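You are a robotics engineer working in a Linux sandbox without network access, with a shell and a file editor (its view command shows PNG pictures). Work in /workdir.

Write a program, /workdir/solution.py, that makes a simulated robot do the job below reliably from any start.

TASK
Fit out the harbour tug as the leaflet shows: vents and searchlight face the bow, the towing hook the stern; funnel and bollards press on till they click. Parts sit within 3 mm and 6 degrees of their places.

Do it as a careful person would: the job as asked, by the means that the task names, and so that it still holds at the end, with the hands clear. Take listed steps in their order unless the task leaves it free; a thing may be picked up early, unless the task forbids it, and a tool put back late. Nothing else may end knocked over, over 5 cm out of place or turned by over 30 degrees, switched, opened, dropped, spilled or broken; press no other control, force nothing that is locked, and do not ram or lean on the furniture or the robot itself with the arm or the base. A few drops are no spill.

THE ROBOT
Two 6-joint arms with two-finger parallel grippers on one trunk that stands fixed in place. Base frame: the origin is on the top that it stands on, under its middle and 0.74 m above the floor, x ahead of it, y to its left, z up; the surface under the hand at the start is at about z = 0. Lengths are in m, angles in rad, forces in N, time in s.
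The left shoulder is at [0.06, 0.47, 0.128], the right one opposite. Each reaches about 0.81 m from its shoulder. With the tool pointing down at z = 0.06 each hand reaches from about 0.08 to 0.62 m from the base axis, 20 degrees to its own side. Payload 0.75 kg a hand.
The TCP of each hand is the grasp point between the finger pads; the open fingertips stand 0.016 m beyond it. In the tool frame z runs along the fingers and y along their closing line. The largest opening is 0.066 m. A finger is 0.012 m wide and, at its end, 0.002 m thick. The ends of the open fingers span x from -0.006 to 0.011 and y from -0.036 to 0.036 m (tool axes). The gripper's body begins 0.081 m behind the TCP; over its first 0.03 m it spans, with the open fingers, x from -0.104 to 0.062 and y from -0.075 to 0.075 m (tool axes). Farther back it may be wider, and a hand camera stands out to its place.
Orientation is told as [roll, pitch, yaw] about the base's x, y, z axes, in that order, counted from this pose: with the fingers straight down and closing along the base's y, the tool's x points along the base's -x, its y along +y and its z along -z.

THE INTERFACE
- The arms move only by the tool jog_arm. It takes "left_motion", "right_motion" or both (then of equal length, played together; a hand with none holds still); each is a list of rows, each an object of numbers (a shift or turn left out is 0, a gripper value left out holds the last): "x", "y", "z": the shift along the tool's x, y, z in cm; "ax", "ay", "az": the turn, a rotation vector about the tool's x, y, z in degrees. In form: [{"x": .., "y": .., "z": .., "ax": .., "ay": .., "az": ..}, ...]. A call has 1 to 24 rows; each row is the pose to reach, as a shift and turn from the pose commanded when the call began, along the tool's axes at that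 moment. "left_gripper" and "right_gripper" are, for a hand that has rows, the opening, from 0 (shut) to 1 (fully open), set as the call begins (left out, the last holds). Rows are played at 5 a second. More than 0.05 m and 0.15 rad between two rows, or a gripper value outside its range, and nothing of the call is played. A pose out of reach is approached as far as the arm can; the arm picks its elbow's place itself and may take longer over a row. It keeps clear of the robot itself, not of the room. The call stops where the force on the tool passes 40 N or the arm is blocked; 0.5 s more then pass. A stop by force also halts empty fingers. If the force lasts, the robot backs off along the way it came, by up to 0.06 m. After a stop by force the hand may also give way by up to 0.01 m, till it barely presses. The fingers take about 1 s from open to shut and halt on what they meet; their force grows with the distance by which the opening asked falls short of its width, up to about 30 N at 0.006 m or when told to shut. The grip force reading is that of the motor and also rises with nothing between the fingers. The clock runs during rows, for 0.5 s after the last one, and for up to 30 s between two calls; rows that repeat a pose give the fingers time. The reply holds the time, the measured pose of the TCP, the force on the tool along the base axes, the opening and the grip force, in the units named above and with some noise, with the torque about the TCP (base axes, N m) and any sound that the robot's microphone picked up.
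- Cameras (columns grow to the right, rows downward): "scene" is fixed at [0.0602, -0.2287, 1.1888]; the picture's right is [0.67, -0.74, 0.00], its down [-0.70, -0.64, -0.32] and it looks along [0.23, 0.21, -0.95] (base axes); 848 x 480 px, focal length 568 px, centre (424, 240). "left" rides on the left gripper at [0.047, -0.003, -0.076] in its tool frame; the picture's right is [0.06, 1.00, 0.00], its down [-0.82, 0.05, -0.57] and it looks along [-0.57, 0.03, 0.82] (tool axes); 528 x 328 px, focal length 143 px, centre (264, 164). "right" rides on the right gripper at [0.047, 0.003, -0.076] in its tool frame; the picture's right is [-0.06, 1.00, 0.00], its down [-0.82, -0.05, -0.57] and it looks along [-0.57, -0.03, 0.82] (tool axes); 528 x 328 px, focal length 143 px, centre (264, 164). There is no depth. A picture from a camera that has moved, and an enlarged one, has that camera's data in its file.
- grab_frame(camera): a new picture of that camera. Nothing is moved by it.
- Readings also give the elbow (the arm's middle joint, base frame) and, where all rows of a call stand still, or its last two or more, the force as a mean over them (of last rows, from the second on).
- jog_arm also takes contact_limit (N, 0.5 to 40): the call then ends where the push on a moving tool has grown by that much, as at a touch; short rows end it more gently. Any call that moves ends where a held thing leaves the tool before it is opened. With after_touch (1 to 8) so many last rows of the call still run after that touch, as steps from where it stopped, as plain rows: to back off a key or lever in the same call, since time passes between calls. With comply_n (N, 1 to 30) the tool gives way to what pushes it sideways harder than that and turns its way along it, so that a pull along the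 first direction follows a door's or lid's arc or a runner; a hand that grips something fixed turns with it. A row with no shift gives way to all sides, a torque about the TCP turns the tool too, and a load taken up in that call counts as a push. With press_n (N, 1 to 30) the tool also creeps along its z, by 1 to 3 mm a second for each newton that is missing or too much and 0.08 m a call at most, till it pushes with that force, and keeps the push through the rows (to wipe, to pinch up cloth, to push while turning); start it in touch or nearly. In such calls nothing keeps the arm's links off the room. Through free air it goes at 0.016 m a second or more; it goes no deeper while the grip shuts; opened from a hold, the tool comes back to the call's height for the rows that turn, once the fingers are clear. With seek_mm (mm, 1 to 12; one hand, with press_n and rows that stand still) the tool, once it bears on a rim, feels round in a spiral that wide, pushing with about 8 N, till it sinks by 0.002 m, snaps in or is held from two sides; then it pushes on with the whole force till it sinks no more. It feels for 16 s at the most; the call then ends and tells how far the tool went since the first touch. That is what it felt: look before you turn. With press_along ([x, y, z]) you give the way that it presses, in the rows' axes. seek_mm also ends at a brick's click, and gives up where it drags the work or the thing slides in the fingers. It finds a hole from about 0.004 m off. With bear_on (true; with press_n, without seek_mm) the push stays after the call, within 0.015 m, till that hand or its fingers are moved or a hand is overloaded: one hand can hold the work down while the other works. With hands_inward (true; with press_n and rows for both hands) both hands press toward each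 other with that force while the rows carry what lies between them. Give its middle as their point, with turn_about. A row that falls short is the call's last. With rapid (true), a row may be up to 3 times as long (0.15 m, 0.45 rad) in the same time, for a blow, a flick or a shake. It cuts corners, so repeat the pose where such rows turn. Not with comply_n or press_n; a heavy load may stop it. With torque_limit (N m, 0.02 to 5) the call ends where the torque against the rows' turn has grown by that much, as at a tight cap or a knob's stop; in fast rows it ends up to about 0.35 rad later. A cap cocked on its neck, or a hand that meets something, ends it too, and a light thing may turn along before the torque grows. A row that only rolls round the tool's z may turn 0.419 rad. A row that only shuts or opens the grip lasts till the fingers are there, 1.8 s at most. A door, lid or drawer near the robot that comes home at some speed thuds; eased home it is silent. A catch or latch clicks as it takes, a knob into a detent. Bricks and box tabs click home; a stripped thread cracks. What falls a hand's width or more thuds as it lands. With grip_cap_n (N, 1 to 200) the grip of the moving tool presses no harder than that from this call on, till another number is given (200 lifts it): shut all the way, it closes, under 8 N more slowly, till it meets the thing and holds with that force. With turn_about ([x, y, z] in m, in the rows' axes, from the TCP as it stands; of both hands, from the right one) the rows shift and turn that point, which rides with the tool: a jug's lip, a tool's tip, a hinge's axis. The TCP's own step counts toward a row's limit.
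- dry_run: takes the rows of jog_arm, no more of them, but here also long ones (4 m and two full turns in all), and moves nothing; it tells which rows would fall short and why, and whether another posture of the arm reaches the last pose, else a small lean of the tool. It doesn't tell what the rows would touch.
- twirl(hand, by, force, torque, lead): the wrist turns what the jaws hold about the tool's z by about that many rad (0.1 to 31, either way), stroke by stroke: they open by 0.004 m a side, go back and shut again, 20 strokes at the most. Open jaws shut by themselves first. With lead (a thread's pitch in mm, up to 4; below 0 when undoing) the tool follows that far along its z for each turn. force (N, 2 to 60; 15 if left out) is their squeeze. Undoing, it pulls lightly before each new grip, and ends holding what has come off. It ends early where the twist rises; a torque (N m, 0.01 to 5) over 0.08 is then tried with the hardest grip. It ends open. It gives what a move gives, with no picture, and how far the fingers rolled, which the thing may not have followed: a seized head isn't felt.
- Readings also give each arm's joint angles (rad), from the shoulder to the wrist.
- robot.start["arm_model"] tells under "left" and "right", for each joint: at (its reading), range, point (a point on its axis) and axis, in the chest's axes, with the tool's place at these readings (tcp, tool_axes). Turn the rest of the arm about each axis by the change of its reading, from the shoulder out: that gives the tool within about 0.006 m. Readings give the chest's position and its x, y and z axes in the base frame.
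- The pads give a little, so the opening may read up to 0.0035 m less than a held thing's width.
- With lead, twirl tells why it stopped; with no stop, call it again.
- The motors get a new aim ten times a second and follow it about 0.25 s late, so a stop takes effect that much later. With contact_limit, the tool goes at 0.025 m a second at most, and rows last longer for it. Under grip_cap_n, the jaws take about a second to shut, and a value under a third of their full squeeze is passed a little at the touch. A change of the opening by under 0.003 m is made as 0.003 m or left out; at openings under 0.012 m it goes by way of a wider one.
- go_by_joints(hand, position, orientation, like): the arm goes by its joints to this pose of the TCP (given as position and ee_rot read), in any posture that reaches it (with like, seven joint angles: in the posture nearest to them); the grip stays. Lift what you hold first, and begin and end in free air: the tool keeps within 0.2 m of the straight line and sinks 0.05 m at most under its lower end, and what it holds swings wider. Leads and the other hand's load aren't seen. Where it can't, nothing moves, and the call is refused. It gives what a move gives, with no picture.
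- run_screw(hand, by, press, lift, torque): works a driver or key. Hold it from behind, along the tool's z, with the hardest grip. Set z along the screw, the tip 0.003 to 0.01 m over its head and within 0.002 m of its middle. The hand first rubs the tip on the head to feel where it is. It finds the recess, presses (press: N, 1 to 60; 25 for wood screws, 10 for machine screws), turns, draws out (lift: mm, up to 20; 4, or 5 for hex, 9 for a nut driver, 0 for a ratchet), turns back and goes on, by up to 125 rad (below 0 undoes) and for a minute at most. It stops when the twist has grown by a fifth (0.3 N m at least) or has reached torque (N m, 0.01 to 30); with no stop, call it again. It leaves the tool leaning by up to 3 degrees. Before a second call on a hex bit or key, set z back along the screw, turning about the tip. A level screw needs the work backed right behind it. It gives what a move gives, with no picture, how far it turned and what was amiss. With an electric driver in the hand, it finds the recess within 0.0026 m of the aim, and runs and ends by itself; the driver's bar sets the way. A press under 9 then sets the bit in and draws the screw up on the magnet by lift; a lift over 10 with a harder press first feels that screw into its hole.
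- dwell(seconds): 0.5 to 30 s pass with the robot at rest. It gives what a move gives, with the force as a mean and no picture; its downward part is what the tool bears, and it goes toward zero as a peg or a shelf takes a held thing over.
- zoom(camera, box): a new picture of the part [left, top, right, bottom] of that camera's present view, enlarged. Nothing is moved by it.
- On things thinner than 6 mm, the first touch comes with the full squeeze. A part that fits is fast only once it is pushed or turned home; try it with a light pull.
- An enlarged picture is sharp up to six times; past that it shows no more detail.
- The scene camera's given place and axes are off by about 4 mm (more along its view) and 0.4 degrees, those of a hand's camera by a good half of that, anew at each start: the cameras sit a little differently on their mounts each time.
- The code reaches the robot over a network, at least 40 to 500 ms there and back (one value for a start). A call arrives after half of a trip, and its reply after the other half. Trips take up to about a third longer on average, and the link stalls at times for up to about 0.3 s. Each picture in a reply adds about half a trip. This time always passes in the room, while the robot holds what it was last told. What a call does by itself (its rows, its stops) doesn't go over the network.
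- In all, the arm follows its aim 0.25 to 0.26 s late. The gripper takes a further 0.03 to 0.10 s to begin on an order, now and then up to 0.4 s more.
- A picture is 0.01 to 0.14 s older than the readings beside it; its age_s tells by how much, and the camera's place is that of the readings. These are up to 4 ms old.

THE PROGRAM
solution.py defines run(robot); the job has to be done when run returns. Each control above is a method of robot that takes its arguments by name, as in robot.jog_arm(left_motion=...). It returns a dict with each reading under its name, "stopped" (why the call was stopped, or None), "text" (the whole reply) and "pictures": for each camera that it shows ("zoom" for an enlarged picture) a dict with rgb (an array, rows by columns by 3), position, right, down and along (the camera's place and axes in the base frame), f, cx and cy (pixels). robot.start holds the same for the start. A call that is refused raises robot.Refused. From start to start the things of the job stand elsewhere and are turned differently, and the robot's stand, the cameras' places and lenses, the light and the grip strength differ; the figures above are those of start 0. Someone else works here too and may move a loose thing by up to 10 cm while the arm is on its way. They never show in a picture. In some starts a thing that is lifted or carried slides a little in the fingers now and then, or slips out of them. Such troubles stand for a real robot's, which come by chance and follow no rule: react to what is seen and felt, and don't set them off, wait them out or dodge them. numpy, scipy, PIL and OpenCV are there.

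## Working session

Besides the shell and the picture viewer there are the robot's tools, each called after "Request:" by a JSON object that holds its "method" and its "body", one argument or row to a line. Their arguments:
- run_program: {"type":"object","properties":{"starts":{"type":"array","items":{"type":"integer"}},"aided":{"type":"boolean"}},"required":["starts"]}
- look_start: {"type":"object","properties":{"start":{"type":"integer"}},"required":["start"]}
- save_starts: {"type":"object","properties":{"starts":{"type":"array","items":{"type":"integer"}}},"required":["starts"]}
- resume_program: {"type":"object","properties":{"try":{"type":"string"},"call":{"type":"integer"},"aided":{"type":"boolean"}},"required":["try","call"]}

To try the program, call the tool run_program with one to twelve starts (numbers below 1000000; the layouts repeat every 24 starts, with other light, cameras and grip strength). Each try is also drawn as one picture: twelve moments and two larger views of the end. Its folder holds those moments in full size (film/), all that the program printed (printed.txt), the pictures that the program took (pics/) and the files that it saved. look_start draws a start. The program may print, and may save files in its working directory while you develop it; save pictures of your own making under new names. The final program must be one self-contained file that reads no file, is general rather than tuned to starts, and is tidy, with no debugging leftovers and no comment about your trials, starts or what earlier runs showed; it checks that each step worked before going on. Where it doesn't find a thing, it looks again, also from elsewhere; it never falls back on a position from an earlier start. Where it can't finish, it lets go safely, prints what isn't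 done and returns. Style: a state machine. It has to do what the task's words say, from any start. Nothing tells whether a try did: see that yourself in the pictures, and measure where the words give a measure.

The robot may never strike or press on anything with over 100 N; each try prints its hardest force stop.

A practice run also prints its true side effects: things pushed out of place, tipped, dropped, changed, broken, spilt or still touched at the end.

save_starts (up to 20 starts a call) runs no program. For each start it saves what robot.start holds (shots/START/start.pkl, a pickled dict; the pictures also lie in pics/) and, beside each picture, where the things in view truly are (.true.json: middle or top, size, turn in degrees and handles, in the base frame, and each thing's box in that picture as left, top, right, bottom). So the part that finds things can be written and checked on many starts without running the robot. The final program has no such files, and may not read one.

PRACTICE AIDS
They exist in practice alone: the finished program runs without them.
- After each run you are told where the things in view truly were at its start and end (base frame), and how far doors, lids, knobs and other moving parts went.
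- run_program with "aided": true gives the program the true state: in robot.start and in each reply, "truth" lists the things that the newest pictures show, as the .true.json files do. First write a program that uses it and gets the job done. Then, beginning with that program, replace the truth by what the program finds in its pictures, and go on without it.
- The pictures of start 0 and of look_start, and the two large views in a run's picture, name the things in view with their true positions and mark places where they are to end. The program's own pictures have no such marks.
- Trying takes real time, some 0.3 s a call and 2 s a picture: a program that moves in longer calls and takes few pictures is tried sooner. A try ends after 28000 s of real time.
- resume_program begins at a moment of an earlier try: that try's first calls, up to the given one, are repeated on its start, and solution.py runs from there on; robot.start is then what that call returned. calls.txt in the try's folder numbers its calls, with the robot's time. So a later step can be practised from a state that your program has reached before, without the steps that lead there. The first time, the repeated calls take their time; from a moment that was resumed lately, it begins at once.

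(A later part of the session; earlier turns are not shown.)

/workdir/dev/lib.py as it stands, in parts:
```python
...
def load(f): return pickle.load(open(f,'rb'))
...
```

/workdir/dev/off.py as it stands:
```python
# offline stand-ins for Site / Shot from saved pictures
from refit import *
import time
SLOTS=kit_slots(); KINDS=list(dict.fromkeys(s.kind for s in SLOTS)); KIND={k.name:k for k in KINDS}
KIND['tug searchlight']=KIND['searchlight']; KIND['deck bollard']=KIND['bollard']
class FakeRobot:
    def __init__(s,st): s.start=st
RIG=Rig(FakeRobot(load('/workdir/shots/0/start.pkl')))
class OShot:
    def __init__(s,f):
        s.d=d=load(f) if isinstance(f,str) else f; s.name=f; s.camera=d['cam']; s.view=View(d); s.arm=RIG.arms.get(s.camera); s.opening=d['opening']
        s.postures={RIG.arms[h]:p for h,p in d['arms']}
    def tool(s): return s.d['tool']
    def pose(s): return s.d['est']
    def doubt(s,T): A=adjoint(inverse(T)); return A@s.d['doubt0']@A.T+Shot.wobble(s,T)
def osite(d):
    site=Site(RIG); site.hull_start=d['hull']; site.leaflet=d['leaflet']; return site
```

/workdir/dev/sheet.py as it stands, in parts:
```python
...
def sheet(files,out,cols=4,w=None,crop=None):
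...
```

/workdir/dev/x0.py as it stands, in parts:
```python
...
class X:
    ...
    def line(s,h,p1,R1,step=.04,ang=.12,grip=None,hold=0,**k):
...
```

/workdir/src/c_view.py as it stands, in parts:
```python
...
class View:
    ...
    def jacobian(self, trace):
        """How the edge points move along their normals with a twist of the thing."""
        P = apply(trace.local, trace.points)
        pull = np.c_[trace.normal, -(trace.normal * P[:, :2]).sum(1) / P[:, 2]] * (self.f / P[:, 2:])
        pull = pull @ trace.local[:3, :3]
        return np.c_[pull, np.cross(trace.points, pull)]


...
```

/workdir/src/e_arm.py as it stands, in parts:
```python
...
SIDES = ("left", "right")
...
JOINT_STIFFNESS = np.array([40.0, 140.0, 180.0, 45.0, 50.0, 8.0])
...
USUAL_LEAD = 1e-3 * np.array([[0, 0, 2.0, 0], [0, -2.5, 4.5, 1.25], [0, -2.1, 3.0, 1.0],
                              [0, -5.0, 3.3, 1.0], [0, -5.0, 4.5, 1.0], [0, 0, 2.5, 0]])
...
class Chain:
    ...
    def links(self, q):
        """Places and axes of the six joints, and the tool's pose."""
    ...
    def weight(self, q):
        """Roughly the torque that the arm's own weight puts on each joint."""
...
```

```bash
cd /workdir && tail -n 5 runs/014_start0/printed.txt runs/014_start0/calls.txt; tail -n 4 runs/014_start5/log.txt; ls runs/014_start0; free -m; cat /sys/fs/cgroup/memory.max /sys/fs/cgroup/memory.peak /sys/fs/cgroup/memory.events 2>/dev/null; grep -v found runs/014_start8/log.txt | cut -c1-170 | sed -n '1,150p'
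```

```text
==> runs/014_start0/printed.txt <==

==> runs/014_start0/calls.txt <==
34 62.0 s zoom
35 63.7 s zoom
36 65.5 s zoom
37 67.9 s zoom
38 69.5 s zoom
  46.2    #28 found bollard [217.  84.   7.] sh1.00 False
  46.2    #29 found cowl vent [ 46. 120.  22.] sh1.00 False
  46.2    #29 found bollard [122.  64.   7.] sh1.00 False
  46.2    #29 found bollard [57. 81.  7.] sh1.00 False
calls.txt
d
film
film.png
log.txt
pics
printed.txt
solution.py
               total        used        free      shared  buff/cache   available
Mem:            3984         328        3662          13         211        3655
Swap:              0           0           0
   0.0 wake
   5.3 ['stopped', 'text', 'time', 'left_position', 'left_ee_rot', 'left_force', 'left_wrist_torque', 'left_grip_width', 'left_finger_force', 'left_joint angles', 'left_e
   7.1 find_hull
  11.8    #4 hull surprise [-6.  -0.5  0.7 -3.4  1.3 -1. ] rest [ 0.  -0.5 -0.2 -0.  -0.1  0. ]
  16.1    #5 hull surprise [-2.  -1.1 -0.9 -0.7 -0.2 -0.2] rest [-0.  -0.2 -0.2 -0.1  0.   0. ]
  19.4    #6 hull surprise [ 0.4  0.4 -0.4 -0.1 -0.4  0.1] rest [ 0.2 -0.  -0.2 -0.  -0.1  0. ]
  23.9    #7 hull surprise [ 0.5 -0.1 -0.2 -0.  -0.2  0. ] rest [ 0.1 -0.1 -0.1 -0.  -0.   0. ]
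  30.3    #9 hull surprise [ 2.4 -5.3  1.  -0.8 -0.3  0.1] rest [-0.  -0.  -0.1 -0.   0.  -0. ]
  34.6    #10 hull surprise [ 0.7  0.6  0.5  0.1  0.2 -0.3] rest [ 0.   0.   0.1  0.  -0.  -0.1]
  37.9    #11 hull surprise [ 0.3 -0.3 -0.1  0.  -0.1 -0. ] rest [ 0.1 -0.  -0.1 -0.  -0.   0. ]
  42.5    #12 hull surprise [ 0.7  0.6 -0.2  0.1 -0.1  0.1] rest [ 0.2  0.3 -0.2  0.  -0.1  0. ]
  45.9 survey
  45.9 inspect
 117.9 inspect
 129.3 inspect
 133.8 inspect
 137.7 inspect
 142.2 inspect
 153.1 inspect
 158.1 inspect
 161.0 inspect
 165.2 inspect
 171.0 inspect
 171.0 choose
 171.0 approach drive motor left w21 [15d o14 c1.2|15d o14 c0.3] seat [512.  40.  15.]
 182.6    #63 confirm drive motor sup0.77 n202 tint0.54 sh1.00 s98 [ 0.1  1.6 -0.7  0.   0.2  0.1]
 182.6 pick
 183.7       move  [ 1.9 -1.3 -7.1  0.2  0.6  0.3]  
 186.8       move  [ 2.6 -1.1  2.5 -0.1  0.   0. ]  
 188.0       move  [ 1.4  0.4 -7.9  0.4  0.5 -0.1]  
 189.1       move  [ -0.4   1.3 -10.1   0.8   0.4  -0. ]  
 190.0       move  [-2.7  1.9 -8.7  0.8  0.6  0. ]  
 192.1    grasp True w 21.0 of 21.0 29.9
 193.1       move  [ 0.   0.3 -6.9  0.6  0.4 -0.3]  
 193.1 carry
 197.1 fit
 197.1    #64 grip sup0.85 n299 tint0.31 sh1.00 s104 [ 0.8 -0.2  0.3  0.4  0.6  0.6] w 21.0
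 197.1    #65 hull surprise [ 1.2 -1.4  0.3 -0.1 -0.1 -0.1] rest [ 0.3 -0.4 -0.2 -0.1 -0.1 -0.1]
 198.7       move  [-0.7  0.5 -2.4  0.2  0.2  0.2]  
 199.6       move  [-0.3  0.6 -1.2  0.1  0.3 -0.1]  
 201.1       move  [-0.7  0.2 -1.4  0.1  0.  -0.2] push [7.1, -11.4, 15.5]
 201.1    bear 3.0 left -1.4
 202.3       move  [-0.1  0.1 -0.2  0.1 -0.1 -0.1] push [3.0, -4.7, 11.3]
 202.3    bear 6.0 left -0.2
 205.2       move  [ 0.8  2.  -7.1  0.6  0.6 -0.2]  
 205.2 verify
 207.2    #66 confirm drive motor sup0.89 n329 tint0.20 sh1.00 s101 [-0.1  0.2  0.8 -0.2 -0.4 -0.1]
 207.2 choose
 207.2 approach ballast weight left w26 [0d o14 c0.0|0d o14 c0.0] seat [ 74. -78.  12.]
 210.4    #67 confirm ballast weight sup0.86 n144 tint0.97 sh1.00 s105 [-1.2  1.  -2.4  0.6  0.  -0.4]
 210.4 pick
 211.6       move  [ 0.8  0.4 -3.8  0.5 -0.3  0. ]  
 214.9       move  [-1.3  1.  -3.7  0.2  0.1 -0.1]  
 215.9       move  [-1.4  0.1 -3.3  0.4  0.1 -0. ]  
 216.9       move  [-0.1  1.  -2.9  0.4 -0.2 -0.2]  
 217.8       move  [-0.7  0.2  0.3 -0.2 -0.  -0.1]  
 220.1    grasp True w 25.5 of 26.0 30.5
 221.1       move  [-0.3  2.4 -7.8  0.6 -0.1  0.3]  
 221.1 carry
 224.0 fit
 224.0    #68 grip sup0.78 n194 tint0.35 sh1.00 s59 [ 0.4 -0.3  0.2 -0.6 -1.5  0.3] w 25.5
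 224.0    #69 hull surprise [-0.3  0.1 -0.6  0.  -0.1  0.1] rest [-0.1  0.1 -0.3  0.  -0.   0.1]
 226.0       move  [ 0.4  1.7 -3.5  0.6  0.1  0.2]  
 227.2       move  [-0.2  1.6 -3.   0.4  0.4 -0.1]  
 228.1       move  [ 0.5  1.2 -2.8  0.3  0.1 -0.1]  
 229.3       move  [-0.6  0.  -1.5 -0.1 -0.1  0. ] push [12.5, -17.0, 6.8]
 229.3    bear 3.0 left -1.5
 230.6       move  [-0.1  0.  -0.4 -0.1  0.  -0. ] push [2.9, -5.2, 9.0]
 230.6    bear 6.0 left -0.4
 233.8       move  [-0.7  0.8 -3.8  0.5  0.3 -0. ]  
 233.8 verify
 235.9    #70 confirm ballast weight sup0.93 n193 tint0.74 sh1.00 s100 [-0.2 -0.3 -2.1  1.4 -0.3 -0. ]
 235.9 choose
 235.9 approach battery pack right w19 [15d o14 c0.6|15d o14 c0.3] seat [257. -80.  14.]
 244.0    #71 confirm battery pack sup0.87 n156 tint0.90 sh1.00 s139 [-0.1 -0.6 -0.5  0.1 -0.2 -0. ]
 244.0 pick
 245.2       move  [-0.7 -1.2 -5.5 -0.2  0.3  0. ]  
 248.2       move  [ 1.7  0.9  2.   0.6 -0.5 -0.1]  
 249.3       move  [ 1.5  1.9  2.5  0.7 -0.3 -0. ]  
 250.1       move  [ 1.2  1.1  1.3  0.3 -0.2 -0. ]  
 251.0       move  [-0.4 -2.2 -2.  -0.3  0.2 -0.2]  
 252.8    grasp True w 17.9 of 19.0 29.7
 253.8       move  [ 0.4 -0.1 -2.1  0.2  0.1 -0.2]  
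 253.8 carry
 256.9 fit
 256.9    #72 grip sup0.76 n200 tint0.74 sh1.00 s89 [-0.6 -0.1 -0.1  0.4  0.1 -0.3] w 17.9
 256.9    #73 hull surprise [-0.9 -0.3  0.6 -0.   0.2  0. ] rest [-0.3 -0.2  0.2 -0.   0.1  0. ]
 258.7       move  [-0.1  1.   0.7  0.3 -0.2 -0. ]  
 259.5       move  [ 1.1 -0.3  2.3  0.1 -0.1  0.1]  
 260.3       move  [ 0.1 -0.4  0.7 -0.1 -0.1  0.1]  
 261.4       move  [ 0.6  0.6 -0.7  0.3  0.  -0.2] push [-3.6, -5.2, 5.5]
 261.4    bear 3.0 left -0.7
 262.6       move  [ 0.1  0.1  0.5  0.  -0.1 -0.1] push [-1.8, -1.2, 10.3]
 262.6    bear 6.0 left 0.5
 266.6       move  [ 1.   0.4 -0.1  0.   0.  -0. ]  
 266.6 verify
 269.0    #74 confirm battery pack sup0.80 n237 tint0.73 sh1.00 s111 [ 0.6 -1.   1.5 -1.  -0.7 -0.1]
 269.0 choose
 269.0 approach radio receiver right w22 [0d o14 c0.4|0d o14 c0.0] seat [236.   3.  10.]
 271.4    #75 confirm radio receiver sup0.85 n163 tint0.87 sh1.00 s126 [ 0.  -1.7  1.4  0.1 -0.1  0.5]
 271.4 pick
 272.9       move  [-0.1  0.7 -0.6 -0.  -0.  -0.3]  
 276.1       move  [ 0.8 -1.1  0.8  0.1 -0.3  0.3]  
 277.2       move  [-0.2  0.   1.   0.4  0.   0. ]  
 279.1    grasp True w 21.0 of 22.0 30.0
 280.3       move  [ 1.4 -0.6 -1.  -0.1 -0.2  0.1]  
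 280.3 carry
 288.2 fit
 288.2    #76 grip sup0.77 n205 tint0.56 sh1.00 s69 [-0.3 -0.2 -1.4 -0.2 -0.4  0.3] w 21.0
 288.2    #77 hull surprise [ 0.3  0.4  1.5  0.1 -0.1 -0. ] rest [ 0.1  0.1  0.7  0.1 -0.  -0. ]
 289.8       move  [-0.7  0.1  0.   0.1 -0.2 -0. ]  
 290.6       move  [-0.   1.3 -0.2 -0.1 -0.1 -0. ]  
 291.4       move  [-0.9  0.7 -1.2  0.1  0.1  0.2]  
 292.6       move  [-0.8 -0.5 -2.9 -0.1 -0.1 -0.1] push [4.4, 6.4, 11.8]
 292.6    bear 3.0 left -2.9
 294.1       move  [ 0.1 -0.3 -0.4 -0.1 -0.   0. ] push [-1.5, -2.8, -0.9]
 294.1    bear 6.0 left -0.4
 298.0       move  [ 0.3 -0.   1.2  0.1  0.  -0.1]  
 298.0 verify
 300.5    #78 confirm radio receiver sup0.85 n257 tint0.89 sh1.00 s128 [-0.7 -0.1 -0.4  1.1  0.   0.2]
 300.5 choose
 300.5 approach engine casing left w58 [0d o8 c0.0|0d o8 c0.0] seat [387. 364.  24.]
 307.7    #79 confirm engine casing sup0.83 n310 tint0.82 sh1.00 s468 [ 2.5  0.6 -0.   0.   0.2  0.2]
 307.7 pick
 308.9       move  [-1.7 -0.2 -1.5  0.1  0.4  0.1]  
 311.1       move  [-1.7  0.1  0.6  0.   0.2 -0.1]  
 312.2       move  [-0.8 -0.  -0.5  0.1 -0.   0.2]  
 314.6    grasp True w 56.8 of 58.0 30.3
 315.7       move  [-2.9 -0.1 -2.6  0.1  0.4  0.2]  
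 315.7 carry
 319.0 fit
 319.0    #80 grip sup0.69 n392 tint0.67 sh1.00 s347 [-0.2 -0.2  0.7  0.3 -0.2  0.3] w 56.8
 319.0    #81 hull surprise [-0.2 -0.3  1.3 -0.1  0.  -0.1] rest [-0.1 -0.3  1.  -0.1  0.  -0. ]
 321.0       move  [ 1.8  0.4 -2.9  0.1 -0.1 -0. ]  
 322.0       move  [-0.4  1.2 -0.9  0.2  0.4  0. ]  
 322.9       move  [ 0.8  1.1  0.9 -0.2 -0.2  0. ]  
 324.3       move  [-0.7  1.1 -5.3  0.2  0.2 -0.2] push [5.1, -4.9, 8.2]
 324.3    bear 3.0 left -5.3
 325.8       move  [-0.1  0.2 -1.2 -0.1  0.  -0. ] push [7.4, -10.5, 9.2]
 325.8    bear 6.0 left -1.2
 328.6       move  [-1.6  2.6 -3.1  0.5  0.4 -0.1]  
 328.6 verify
 329.9    #82 confirm engine casing sup0.77 n375 tint0.83 sh1.00 s396 [-0.9  1.2 -0.8  0.   0.1  0. ]
 329.9 choose
 329.9 approach deckhouse right w58 [15d o8 c3.4 side|15d o8 c0.3] seat [486. -61.  27.]
 340.8    #83 confirm deckhouse sup0.87 n415 tint0.73 sh1.00 s609 [ 0.7  0.4 -3.1  0.2 -0.1  0.1]
 340.8 pick
 342.1       move  [ 2.6  1.7  1.7  0.5 -0.2 -0. ]  
 344.7       move  [ 1.4 -0.2  1.1  0.1 -0.2 -0.3]  
 345.8       move  [ 0.6  0.9  2.1  0.3 -0.2 -0.1]  
```

```bash
cd /workdir && tail -n 22 runs/014_start8/log.txt | head -12 | cut -c1-150; python3 -c "import matplotlib" ; cat > dev/m1.py <<'E'
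from off import *
M=load(sys.argv[1]+'/moves.pkl')
W,H=420,300; rows=[]
for side in SIDES:
    ch=RIG.arms[side].chain; ims=[]
    for j in (0,1,2,4):
        im=np.full((H,W,3),255,np.uint8)
        D=[m for m in M if m['side']==side and m['push'] is None and not m['stopped']]
        w=np.array([ch.weight(m['q'])[j] for m in D]) if j else np.array([m['q'][0] for m in D]); lead=np.array([(m['aim']-m['q'])[j] for m in D])*1e3
        for m,a,l in zip(D,w,lead):
            P=np.r_[[m['q0']],m['path']]; d=(m['q']-m['q0'])[j] if len(P)<6 else (P[-1]-P[-3])[j]
            col=(0,0,255) if d>.002 else (255,0,0) if d<-.002 else (0,160,0)
            cv2.circle(im,(int(20+380*(a-w.min())/np.ptp(w)),int(100-l*4)),2+(len(P)>=6),col,-1 if len(P)<6 else 1)
        for l in range(-40,21,10): cv2.line(im,(0,100-l*4),(W,100-l*4),(200,200,200)); cv2.putText(im,str(l),(0,100-l*4),0,.4,(0,0,0))
        cv2.putText(im,f'{side} J{j+1} {w.min():.1f}..{w.max():.1f}',(120,290),0,.5,(0,0,0)); rows.append(im)
sheet(rows,'t1.png',4)
E
python3 dev/m1.py runs/014_start8
```

```text
 346.6       move  [-0.2  0.8  1.7  0.3 -0.   0. ]  
 347.5       move  [ 0.6  0.2  1.6 -0.  -0.2  0. ]  
 349.9    grasp True w 56.8 of 58.0 30.0
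 351.0       move  [-0.1 -0.3 -2.5 -0.1  0.3 -0. ]  
 352.2       move  [ 0.2  0.8  1.2  0.1 -0.  -0.1]  
 352.2 carry
 352.2 Traceback (most recent call last):
  File "solution.py", line 2267, in run
    while state and n<220: state=step(job,state); n+=1
                                 ~~~~^^^^^^^^^^^
  File "solution.py", line 2259, in step
    return state()Traceback (most recent call last):
  File "<string>", line 1, in <module>
    import matplotlib
ModuleNotFoundError: No module named 'matplotlib'
```

View /workdir/t1.png

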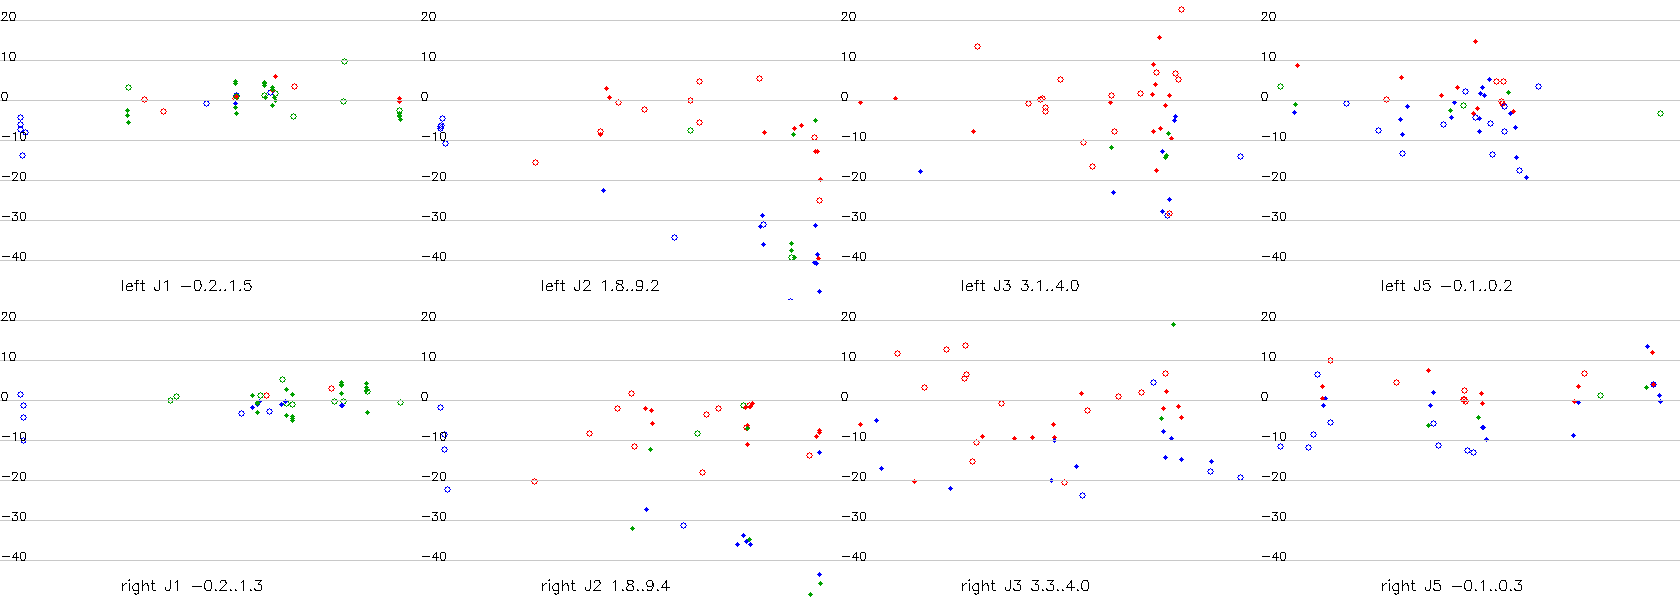

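```bash
cd /workdir && cat > dev/m2.py <<'E'
from off import *
np.set_printoptions(precision=0,suppress=True,linewidth=200)
M=load(sys.argv[1]+'/moves.pkl')
for m in M:
    if float(sys.argv[2])<m['t']<float(sys.argv[3]):
        ch=RIG.arms[m['side']].chain; s=[0,1,2,4]
        print(f"{m['t']:.1f} {m['side'][0]} n{len(m['path']):2d} w{ch.weight(m['q'])[1]:.1f} q3 {m['q'][2]:.2f} daim",(m['aim']-m['a0'])[s]*1e3,'dq',(m['q']-m['q0'])[s]*1e3,'want',(m['path'][-1]-m['q0'])[s]*1e3,'lead',(m['aim']-m['q'])[s]*1e3,'push' if m['push'] is not None else '')
E
python3 dev/m2.py runs/014_start8 180 236
```

```text
182.6 l n95 w9.2 q3 0.78 daim [ 978. 1296. -783. -750.] dq [ 973. 1313. -820. -727.] want [ 972. 1287. -789. -741.] lead [  1. -25.  33. -18.] 
183.7 l n 1 w9.2 q3 0.79 daim [ -8. -32.   5.  -0.] dq [-6. -1.  8. -4.] want [ -4. -27.  36. -15.] lead [ -1. -56.  29. -14.] 
186.8 l n 3 w9.2 q3 0.86 daim [  4.  21.  71. -92.] dq [  0.   5.  70. -85.] want [   3.   -5.   98. -101.] lead [  4. -40.  29. -19.] 
188.0 l n 2 w9.2 q3 0.89 daim [ -0.  41.  20. -31.] dq [ -0.  21.  34. -43.] want [  3.   1.  47. -47.] lead [  5. -20.  16.  -7.] 
189.1 l n 1 w9.2 q3 0.91 daim [ -0. -30.   0.  -0.] dq [ 4. -2. 12. -4.] want [  3. -20.  14.  -3.] lead [  1. -48.   4.  -3.] 
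190.0 l n 1 w9.2 q3 0.92 daim [-3.  0.  0.  5.] dq [ 1. -9. 12. -1.] want [ -1. -18.   2.   1.] lead [ -3. -39.  -8.   2.] 
193.1 l n 3 w9.2 q3 0.85 daim [  0. -27. -61.  68.] dq [ -0. -14. -62.  68.] want [ -0. -30. -53.  62.] lead [ -2. -52.  -4.  -3.] 
197.1 l n29 w8.7 q3 0.84 daim [179. -94.  -5. 557.] dq [ 175. -107.  -11.  551.] want [ 175. -112.  -12.  552.] lead [  2. -39.   1.   3.] 
198.7 l n 2 w8.7 q3 0.91 daim [ -2.   2.  67. -89.] dq [ -0.   1.  69. -83.] want [  0.  -3.  66. -83.] lead [ -0. -38.  -1.  -3.] 
199.6 l n 1 w8.6 q3 0.91 daim [ -0.   0. -12.   3.] dq [-1. -2. -1.  1.] want [ 0. -3. -3. -0.] lead [  1. -36. -12.  -1.] 
201.1 l n 2 w8.6 q3 0.93 daim [  1.  41.  30. -20.] dq [  2.   0.  18. -20.] want [  1.   1.  12. -17.] lead [-0.  5.  0. -1.] push
202.3 l n 2 w8.6 q3 0.93 daim [-0. -1.  2. -1.] dq [ 1.  0. -0.  1.] want [ 0. -0. -1.  0.] lead [-1.  3.  3. -4.] push
205.2 l n 4 w8.8 q3 0.70 daim [   7.   45. -251.  181.] dq [   7.   57. -225.  182.] want [  11.   50. -238.  188.] lead [  6.  -6. -23.   9.] 
210.4 l n29 w9.1 q3 0.80 daim [ 549.   22.  129. -326.] dq [ 554.   20.  112. -318.] want [ 550.   13.  115. -320.] lead [-3. -9.  5. -6.] 
211.6 l n 1 w9.1 q3 0.79 daim [ -2.  11. -28.  20.] dq [ -2.  15. -17.  17.] want [ -2.   5. -12.  12.] lead [ -3. -13.  -5.  -2.] 
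214.9 l n 3 w9.1 q3 0.88 daim [   5.   16.   93. -103.] dq [   4.    2.  107. -117.] want [   2.    0.   98. -110.] lead [-0. -5. -7.  3.] 
215.9 l n 1 w9.2 q3 0.89 daim [ -4.   9.  23. -32.] dq [  0.  17.   7. -21.] want [ -2.   8.  13. -25.] lead [ -5. -13.   9.  -8.] 
216.9 l n 1 w9.1 q3 0.90 daim [  0. -33.   1.  -0.] dq [-1. -5.  8. -3.] want [-2. -9.  7. -4.] lead [ -4. -41.   1.  -5.] 
217.8 l n 1 w9.1 q3 0.90 daim [  0.  -0. -12.   1.] dq [  0. -10.   7.  -8.] want [-1. -4. -1. -1.] lead [ -4. -31. -18.   5.] 
221.1 l n 3 w9.1 q3 0.87 daim [  4. -19. -48.  72.] dq [  3. -10. -37.  63.] want [  2. -14. -56.  74.] lead [  0. -41. -28.  15.] 
224.0 l n31 w8.6 q3 0.89 daim [-576. -150.   56.   85.] dq [-578. -140.   21.  104.] want [-573. -155.   25.  103.] lead [  2. -50.   7.  -4.] 
226.0 l n 2 w8.7 q3 0.91 daim [  8.  68.  14. -21.] dq [  7.  25.  22. -21.] want [  8.  21.  17. -22.] lead [ 2. -7. -1. -4.] 
227.2 l n 1 w8.7 q3 0.91 daim [ -1. -34. -12.   2.] dq [-2. -1.  1.  0.] want [ 1. -4. -5. -1.] lead [  3. -39. -14.  -3.] 
228.1 l n 1 w8.7 q3 0.91 daim [ 1.  0.  0. -1.] dq [ 1. -0. -0. -3.] want [ 2. -3. -5. -1.] lead [  3. -39. -14.  -1.] 
229.3 l n 2 w8.7 q3 0.93 daim [ -0.  20.  32. -17.] dq [  3.  -5.  22. -26.] want [  1.  -1.  10. -14.] lead [  0. -15.  -5.   8.] push
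230.6 l n 2 w8.7 q3 0.94 daim [-1. 16.  8. -5.] dq [-0. -2.  4. -3.] want [ 0. -0. -1.  1.] lead [-0.  4. -1.  6.] push
233.8 l n 4 w8.7 q3 0.80 daim [  -0.   -5. -143.  143.] dq [   1.   -1. -136.  147.] want [  -0.   -6. -140.  145.] lead [ -1.  -9. -13.   1.] 
```

```bash
cd /workdir && cat > dev/m3.py <<'E'
from off import *
np.set_printoptions(precision=1,suppress=True,linewidth=200)
M=load(sys.argv[1]+'/moves.pkl')
for m in M:
    if float(sys.argv[2])<m['t']<float(sys.argv[3]):
        ch=RIG.arms[m['side']].chain; s=[0,1,2]; J=ch.jacobian(m['q']); tau=-J[:3].T@m['force']; lead=m['aim']-m['q']
        real=tau/JOINT_STIFFNESS+USUAL_LEAD[:,1]*ch.weight(m['q']); real[3:]=lead[3:]
        print(f"{m['t']:.1f} dq",((m['q']-m['q0'])[s]*1e3).round(),'lead',(lead[s]*1e3).round(),'tau',tau[s],'real',(real[s]*1e3).round(),'wrist bias',(ch.links(m['q']+real)[0][3]-ch.links(m['aim'])[0][3])*1e3,'push' if m['push'] is not None else '')
E
python3 dev/m3.py runs/014_start8 180 222; grep -n "force" runs/014_start8/calls.txt | head -3
```

```text
182.6 dq [ 973. 1313. -820.] lead [  1. -25.  33.] tau [-0.3  3.3  2.6] real [-8.  1.  6.] wrist bias [ 6.5  0.7 -6.4] 
183.7 dq [-6. -1.  8.] lead [ -1. -56.  29.] tau [-0.6 -0.2  1.9] real [-15. -24.   2.] wrist bias [ 9.3  2.1 -9.5] 
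186.8 dq [ 0.  5. 70.] lead [  4. -40.  29.] tau [-0.4  2.2  4. ] real [-11.  -7.  14.] wrist bias [  9.    2.8 -13.8] 
188.0 dq [-0. 21. 34.] lead [  5. -20.  16.] tau [0.6 1.5 0.1] real [ 14. -12.  -8.] wrist bias [-2.4 -5.1  2.6] 
189.1 dq [ 4. -2. 12.] lead [  1. -48.   4.] tau [-0.6  2.   6.5] real [-16.  -9.  28.] wrist bias [  8.1   4.8 -28.8] 
190.0 dq [ 1. -9. 12.] lead [ -3. -39.  -8.] tau [ 0.1 -3.6 -2.7] real [  2. -49. -23.] wrist bias [-2.4 -1.6 10.1] 
193.1 dq [ -0. -14. -62.] lead [ -2. -52.  -4.] tau [-0.1 -4.6 -2.4] real [ -2. -56. -21.] wrist bias [0.1 0.3 7. ] 
197.1 dq [ 175. -107.  -11.] lead [  2. -39.   1.] tau [-0.3  1.   5.5] real [ -6. -15.  23.] wrist bias [  6.2  -1.3 -19.9] 
198.7 dq [-0.  1. 69.] lead [ -0. -38.  -1.] tau [0.  1.2 5.6] real [  1. -13.  23.] wrist bias [  1.6  -3.2 -20.4] 
199.6 dq [-1. -2. -1.] lead [  1. -36. -12.] tau [ 0.2 -3.6 -2.5] real [  4. -47. -22.] wrist bias [-2.6  0.6  9. ] 
201.1 dq [ 2.  0. 18.] lead [-0.  5.  0.] tau [-0.5  8.6  7.2] real [-13.  40.  32.] wrist bias [  7.6   1.3 -28.4] push
202.3 dq [ 1.  0. -0.] lead [-1.  3.  3.] tau [-0.2  6.1  4.3] real [-5. 22. 16.] wrist bias [  2.6  -0.7 -14. ] push
205.2 dq [   7.   57. -225.] lead [  6.  -6. -23.] tau [ 0.6 -3.1 -5.8] real [ 16. -44. -40.] wrist bias [-9.5  4.1 25.8] 
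210.4 dq [554.  20. 112.] lead [-3. -9.  5.] tau [-0.2  1.8  1.6] real [ -4. -10.   1.] wrist bias [0.7 0.  1.6] 
211.6 dq [ -2.  15. -17.] lead [ -3. -13.  -5.] tau [-0.5 -2.9 -6. ] real [-12. -44. -41.] wrist bias [ 4.7  5.3 28. ] 
214.9 dq [  4.   2. 107.] lead [-0. -5. -7.] tau [0.4 2.8 2.5] real [11. -3.  6.] wrist bias [-6.4  0.1 -5.1] 
215.9 dq [ 0. 17.  7.] lead [ -5. -13.   9.] tau [0.1 2.9 2. ] real [ 3. -2.  3.] wrist bias [-4.7 -1.6 -4.4] 
216.9 dq [-1. -5.  8.] lead [ -4. -41.   1.] tau [0.  2.2 6.9] real [ 1. -7. 31.] wrist bias [ -2.7  -2.2 -27.6] 
217.8 dq [  0. -10.   7.] lead [ -4. -31. -18.] tau [ 0.8 -0.1  3.6] real [ 21. -23.  12.] wrist bias [-13.7  -0.1 -13.2] 
221.1 dq [  3. -10. -37.] lead [  0. -41. -28.] tau [-0.  -4.9 -2.4] real [ -0. -58. -21.] wrist bias [0.3 2.7 7.5] 
```

```bash
cd /workdir && wc -l src/*.py dev/*.py && ls runs | tail -5 && free -m
```

```text
   111 src/a_geom.py
   191 src/b_shape.py
   202 src/c_view.py
   217 src/d_things.py
   125 src/d_with_kit.py
   213 src/e_arm.py
   122 src/f_rig.py
   234 src/g_site.py
    67 src/h_moves.py
   245 src/i_find.py
   221 src/j_plan.py
   251 src/k_job.py
    10 dev/base0.py
    36 dev/bundle.py
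    21 dev/c1.py
    19 dev/common.py
    32 dev/f0.py
    32 dev/f1.py
    25 dev/h0.py
    10 dev/h1.py
    14 dev/h2.py
    20 dev/h3.py
    33 dev/h4.py
    23 dev/h5.py
    48 dev/hullp.py
     8 dev/i1.py
    21 dev/i2.py
    19 dev/i3.py
     9 dev/i4.py
    29 dev/j1.py
    17 dev/j2.py
    18 dev/j3.py
    16 dev/k0.py
    44 dev/k1.py
    17 dev/k2.py
    47 dev/k3.py
     5 dev/k4.py
     8 dev/kinds0.py
    12 dev/l1.py
    16 dev/lib.py
    64 dev/log.py
    16 dev/m1.py
     7 dev/m2.py
     8 dev/m3.py
    17 dev/mos.py
    17 dev/off.py
    16 dev/p1.py
    66 dev/partsp.py
    35 dev/rA.py
    22 dev/rB.py
    29 dev/rC.py
     8 dev/rD.py
     6 dev/rE.py
    33 dev/refit.py
     7 dev/s1.py
    16 dev/sheet.py
    74 dev/tmp_things.py
     6 dev/v1.py
    22 dev/v2.py
    20 dev/v3.py
    12 dev/v4.py
     8 dev/v5.py
     3 dev/v6.py
    53 dev/x0.py
  3373 total
012_start5
013_start6
014_start0
014_start5
014_start8
               total        used        free      shared  buff/cache   available
Mem:            3984         324        3674          13         203        3660
Swap:              0           0           0
```

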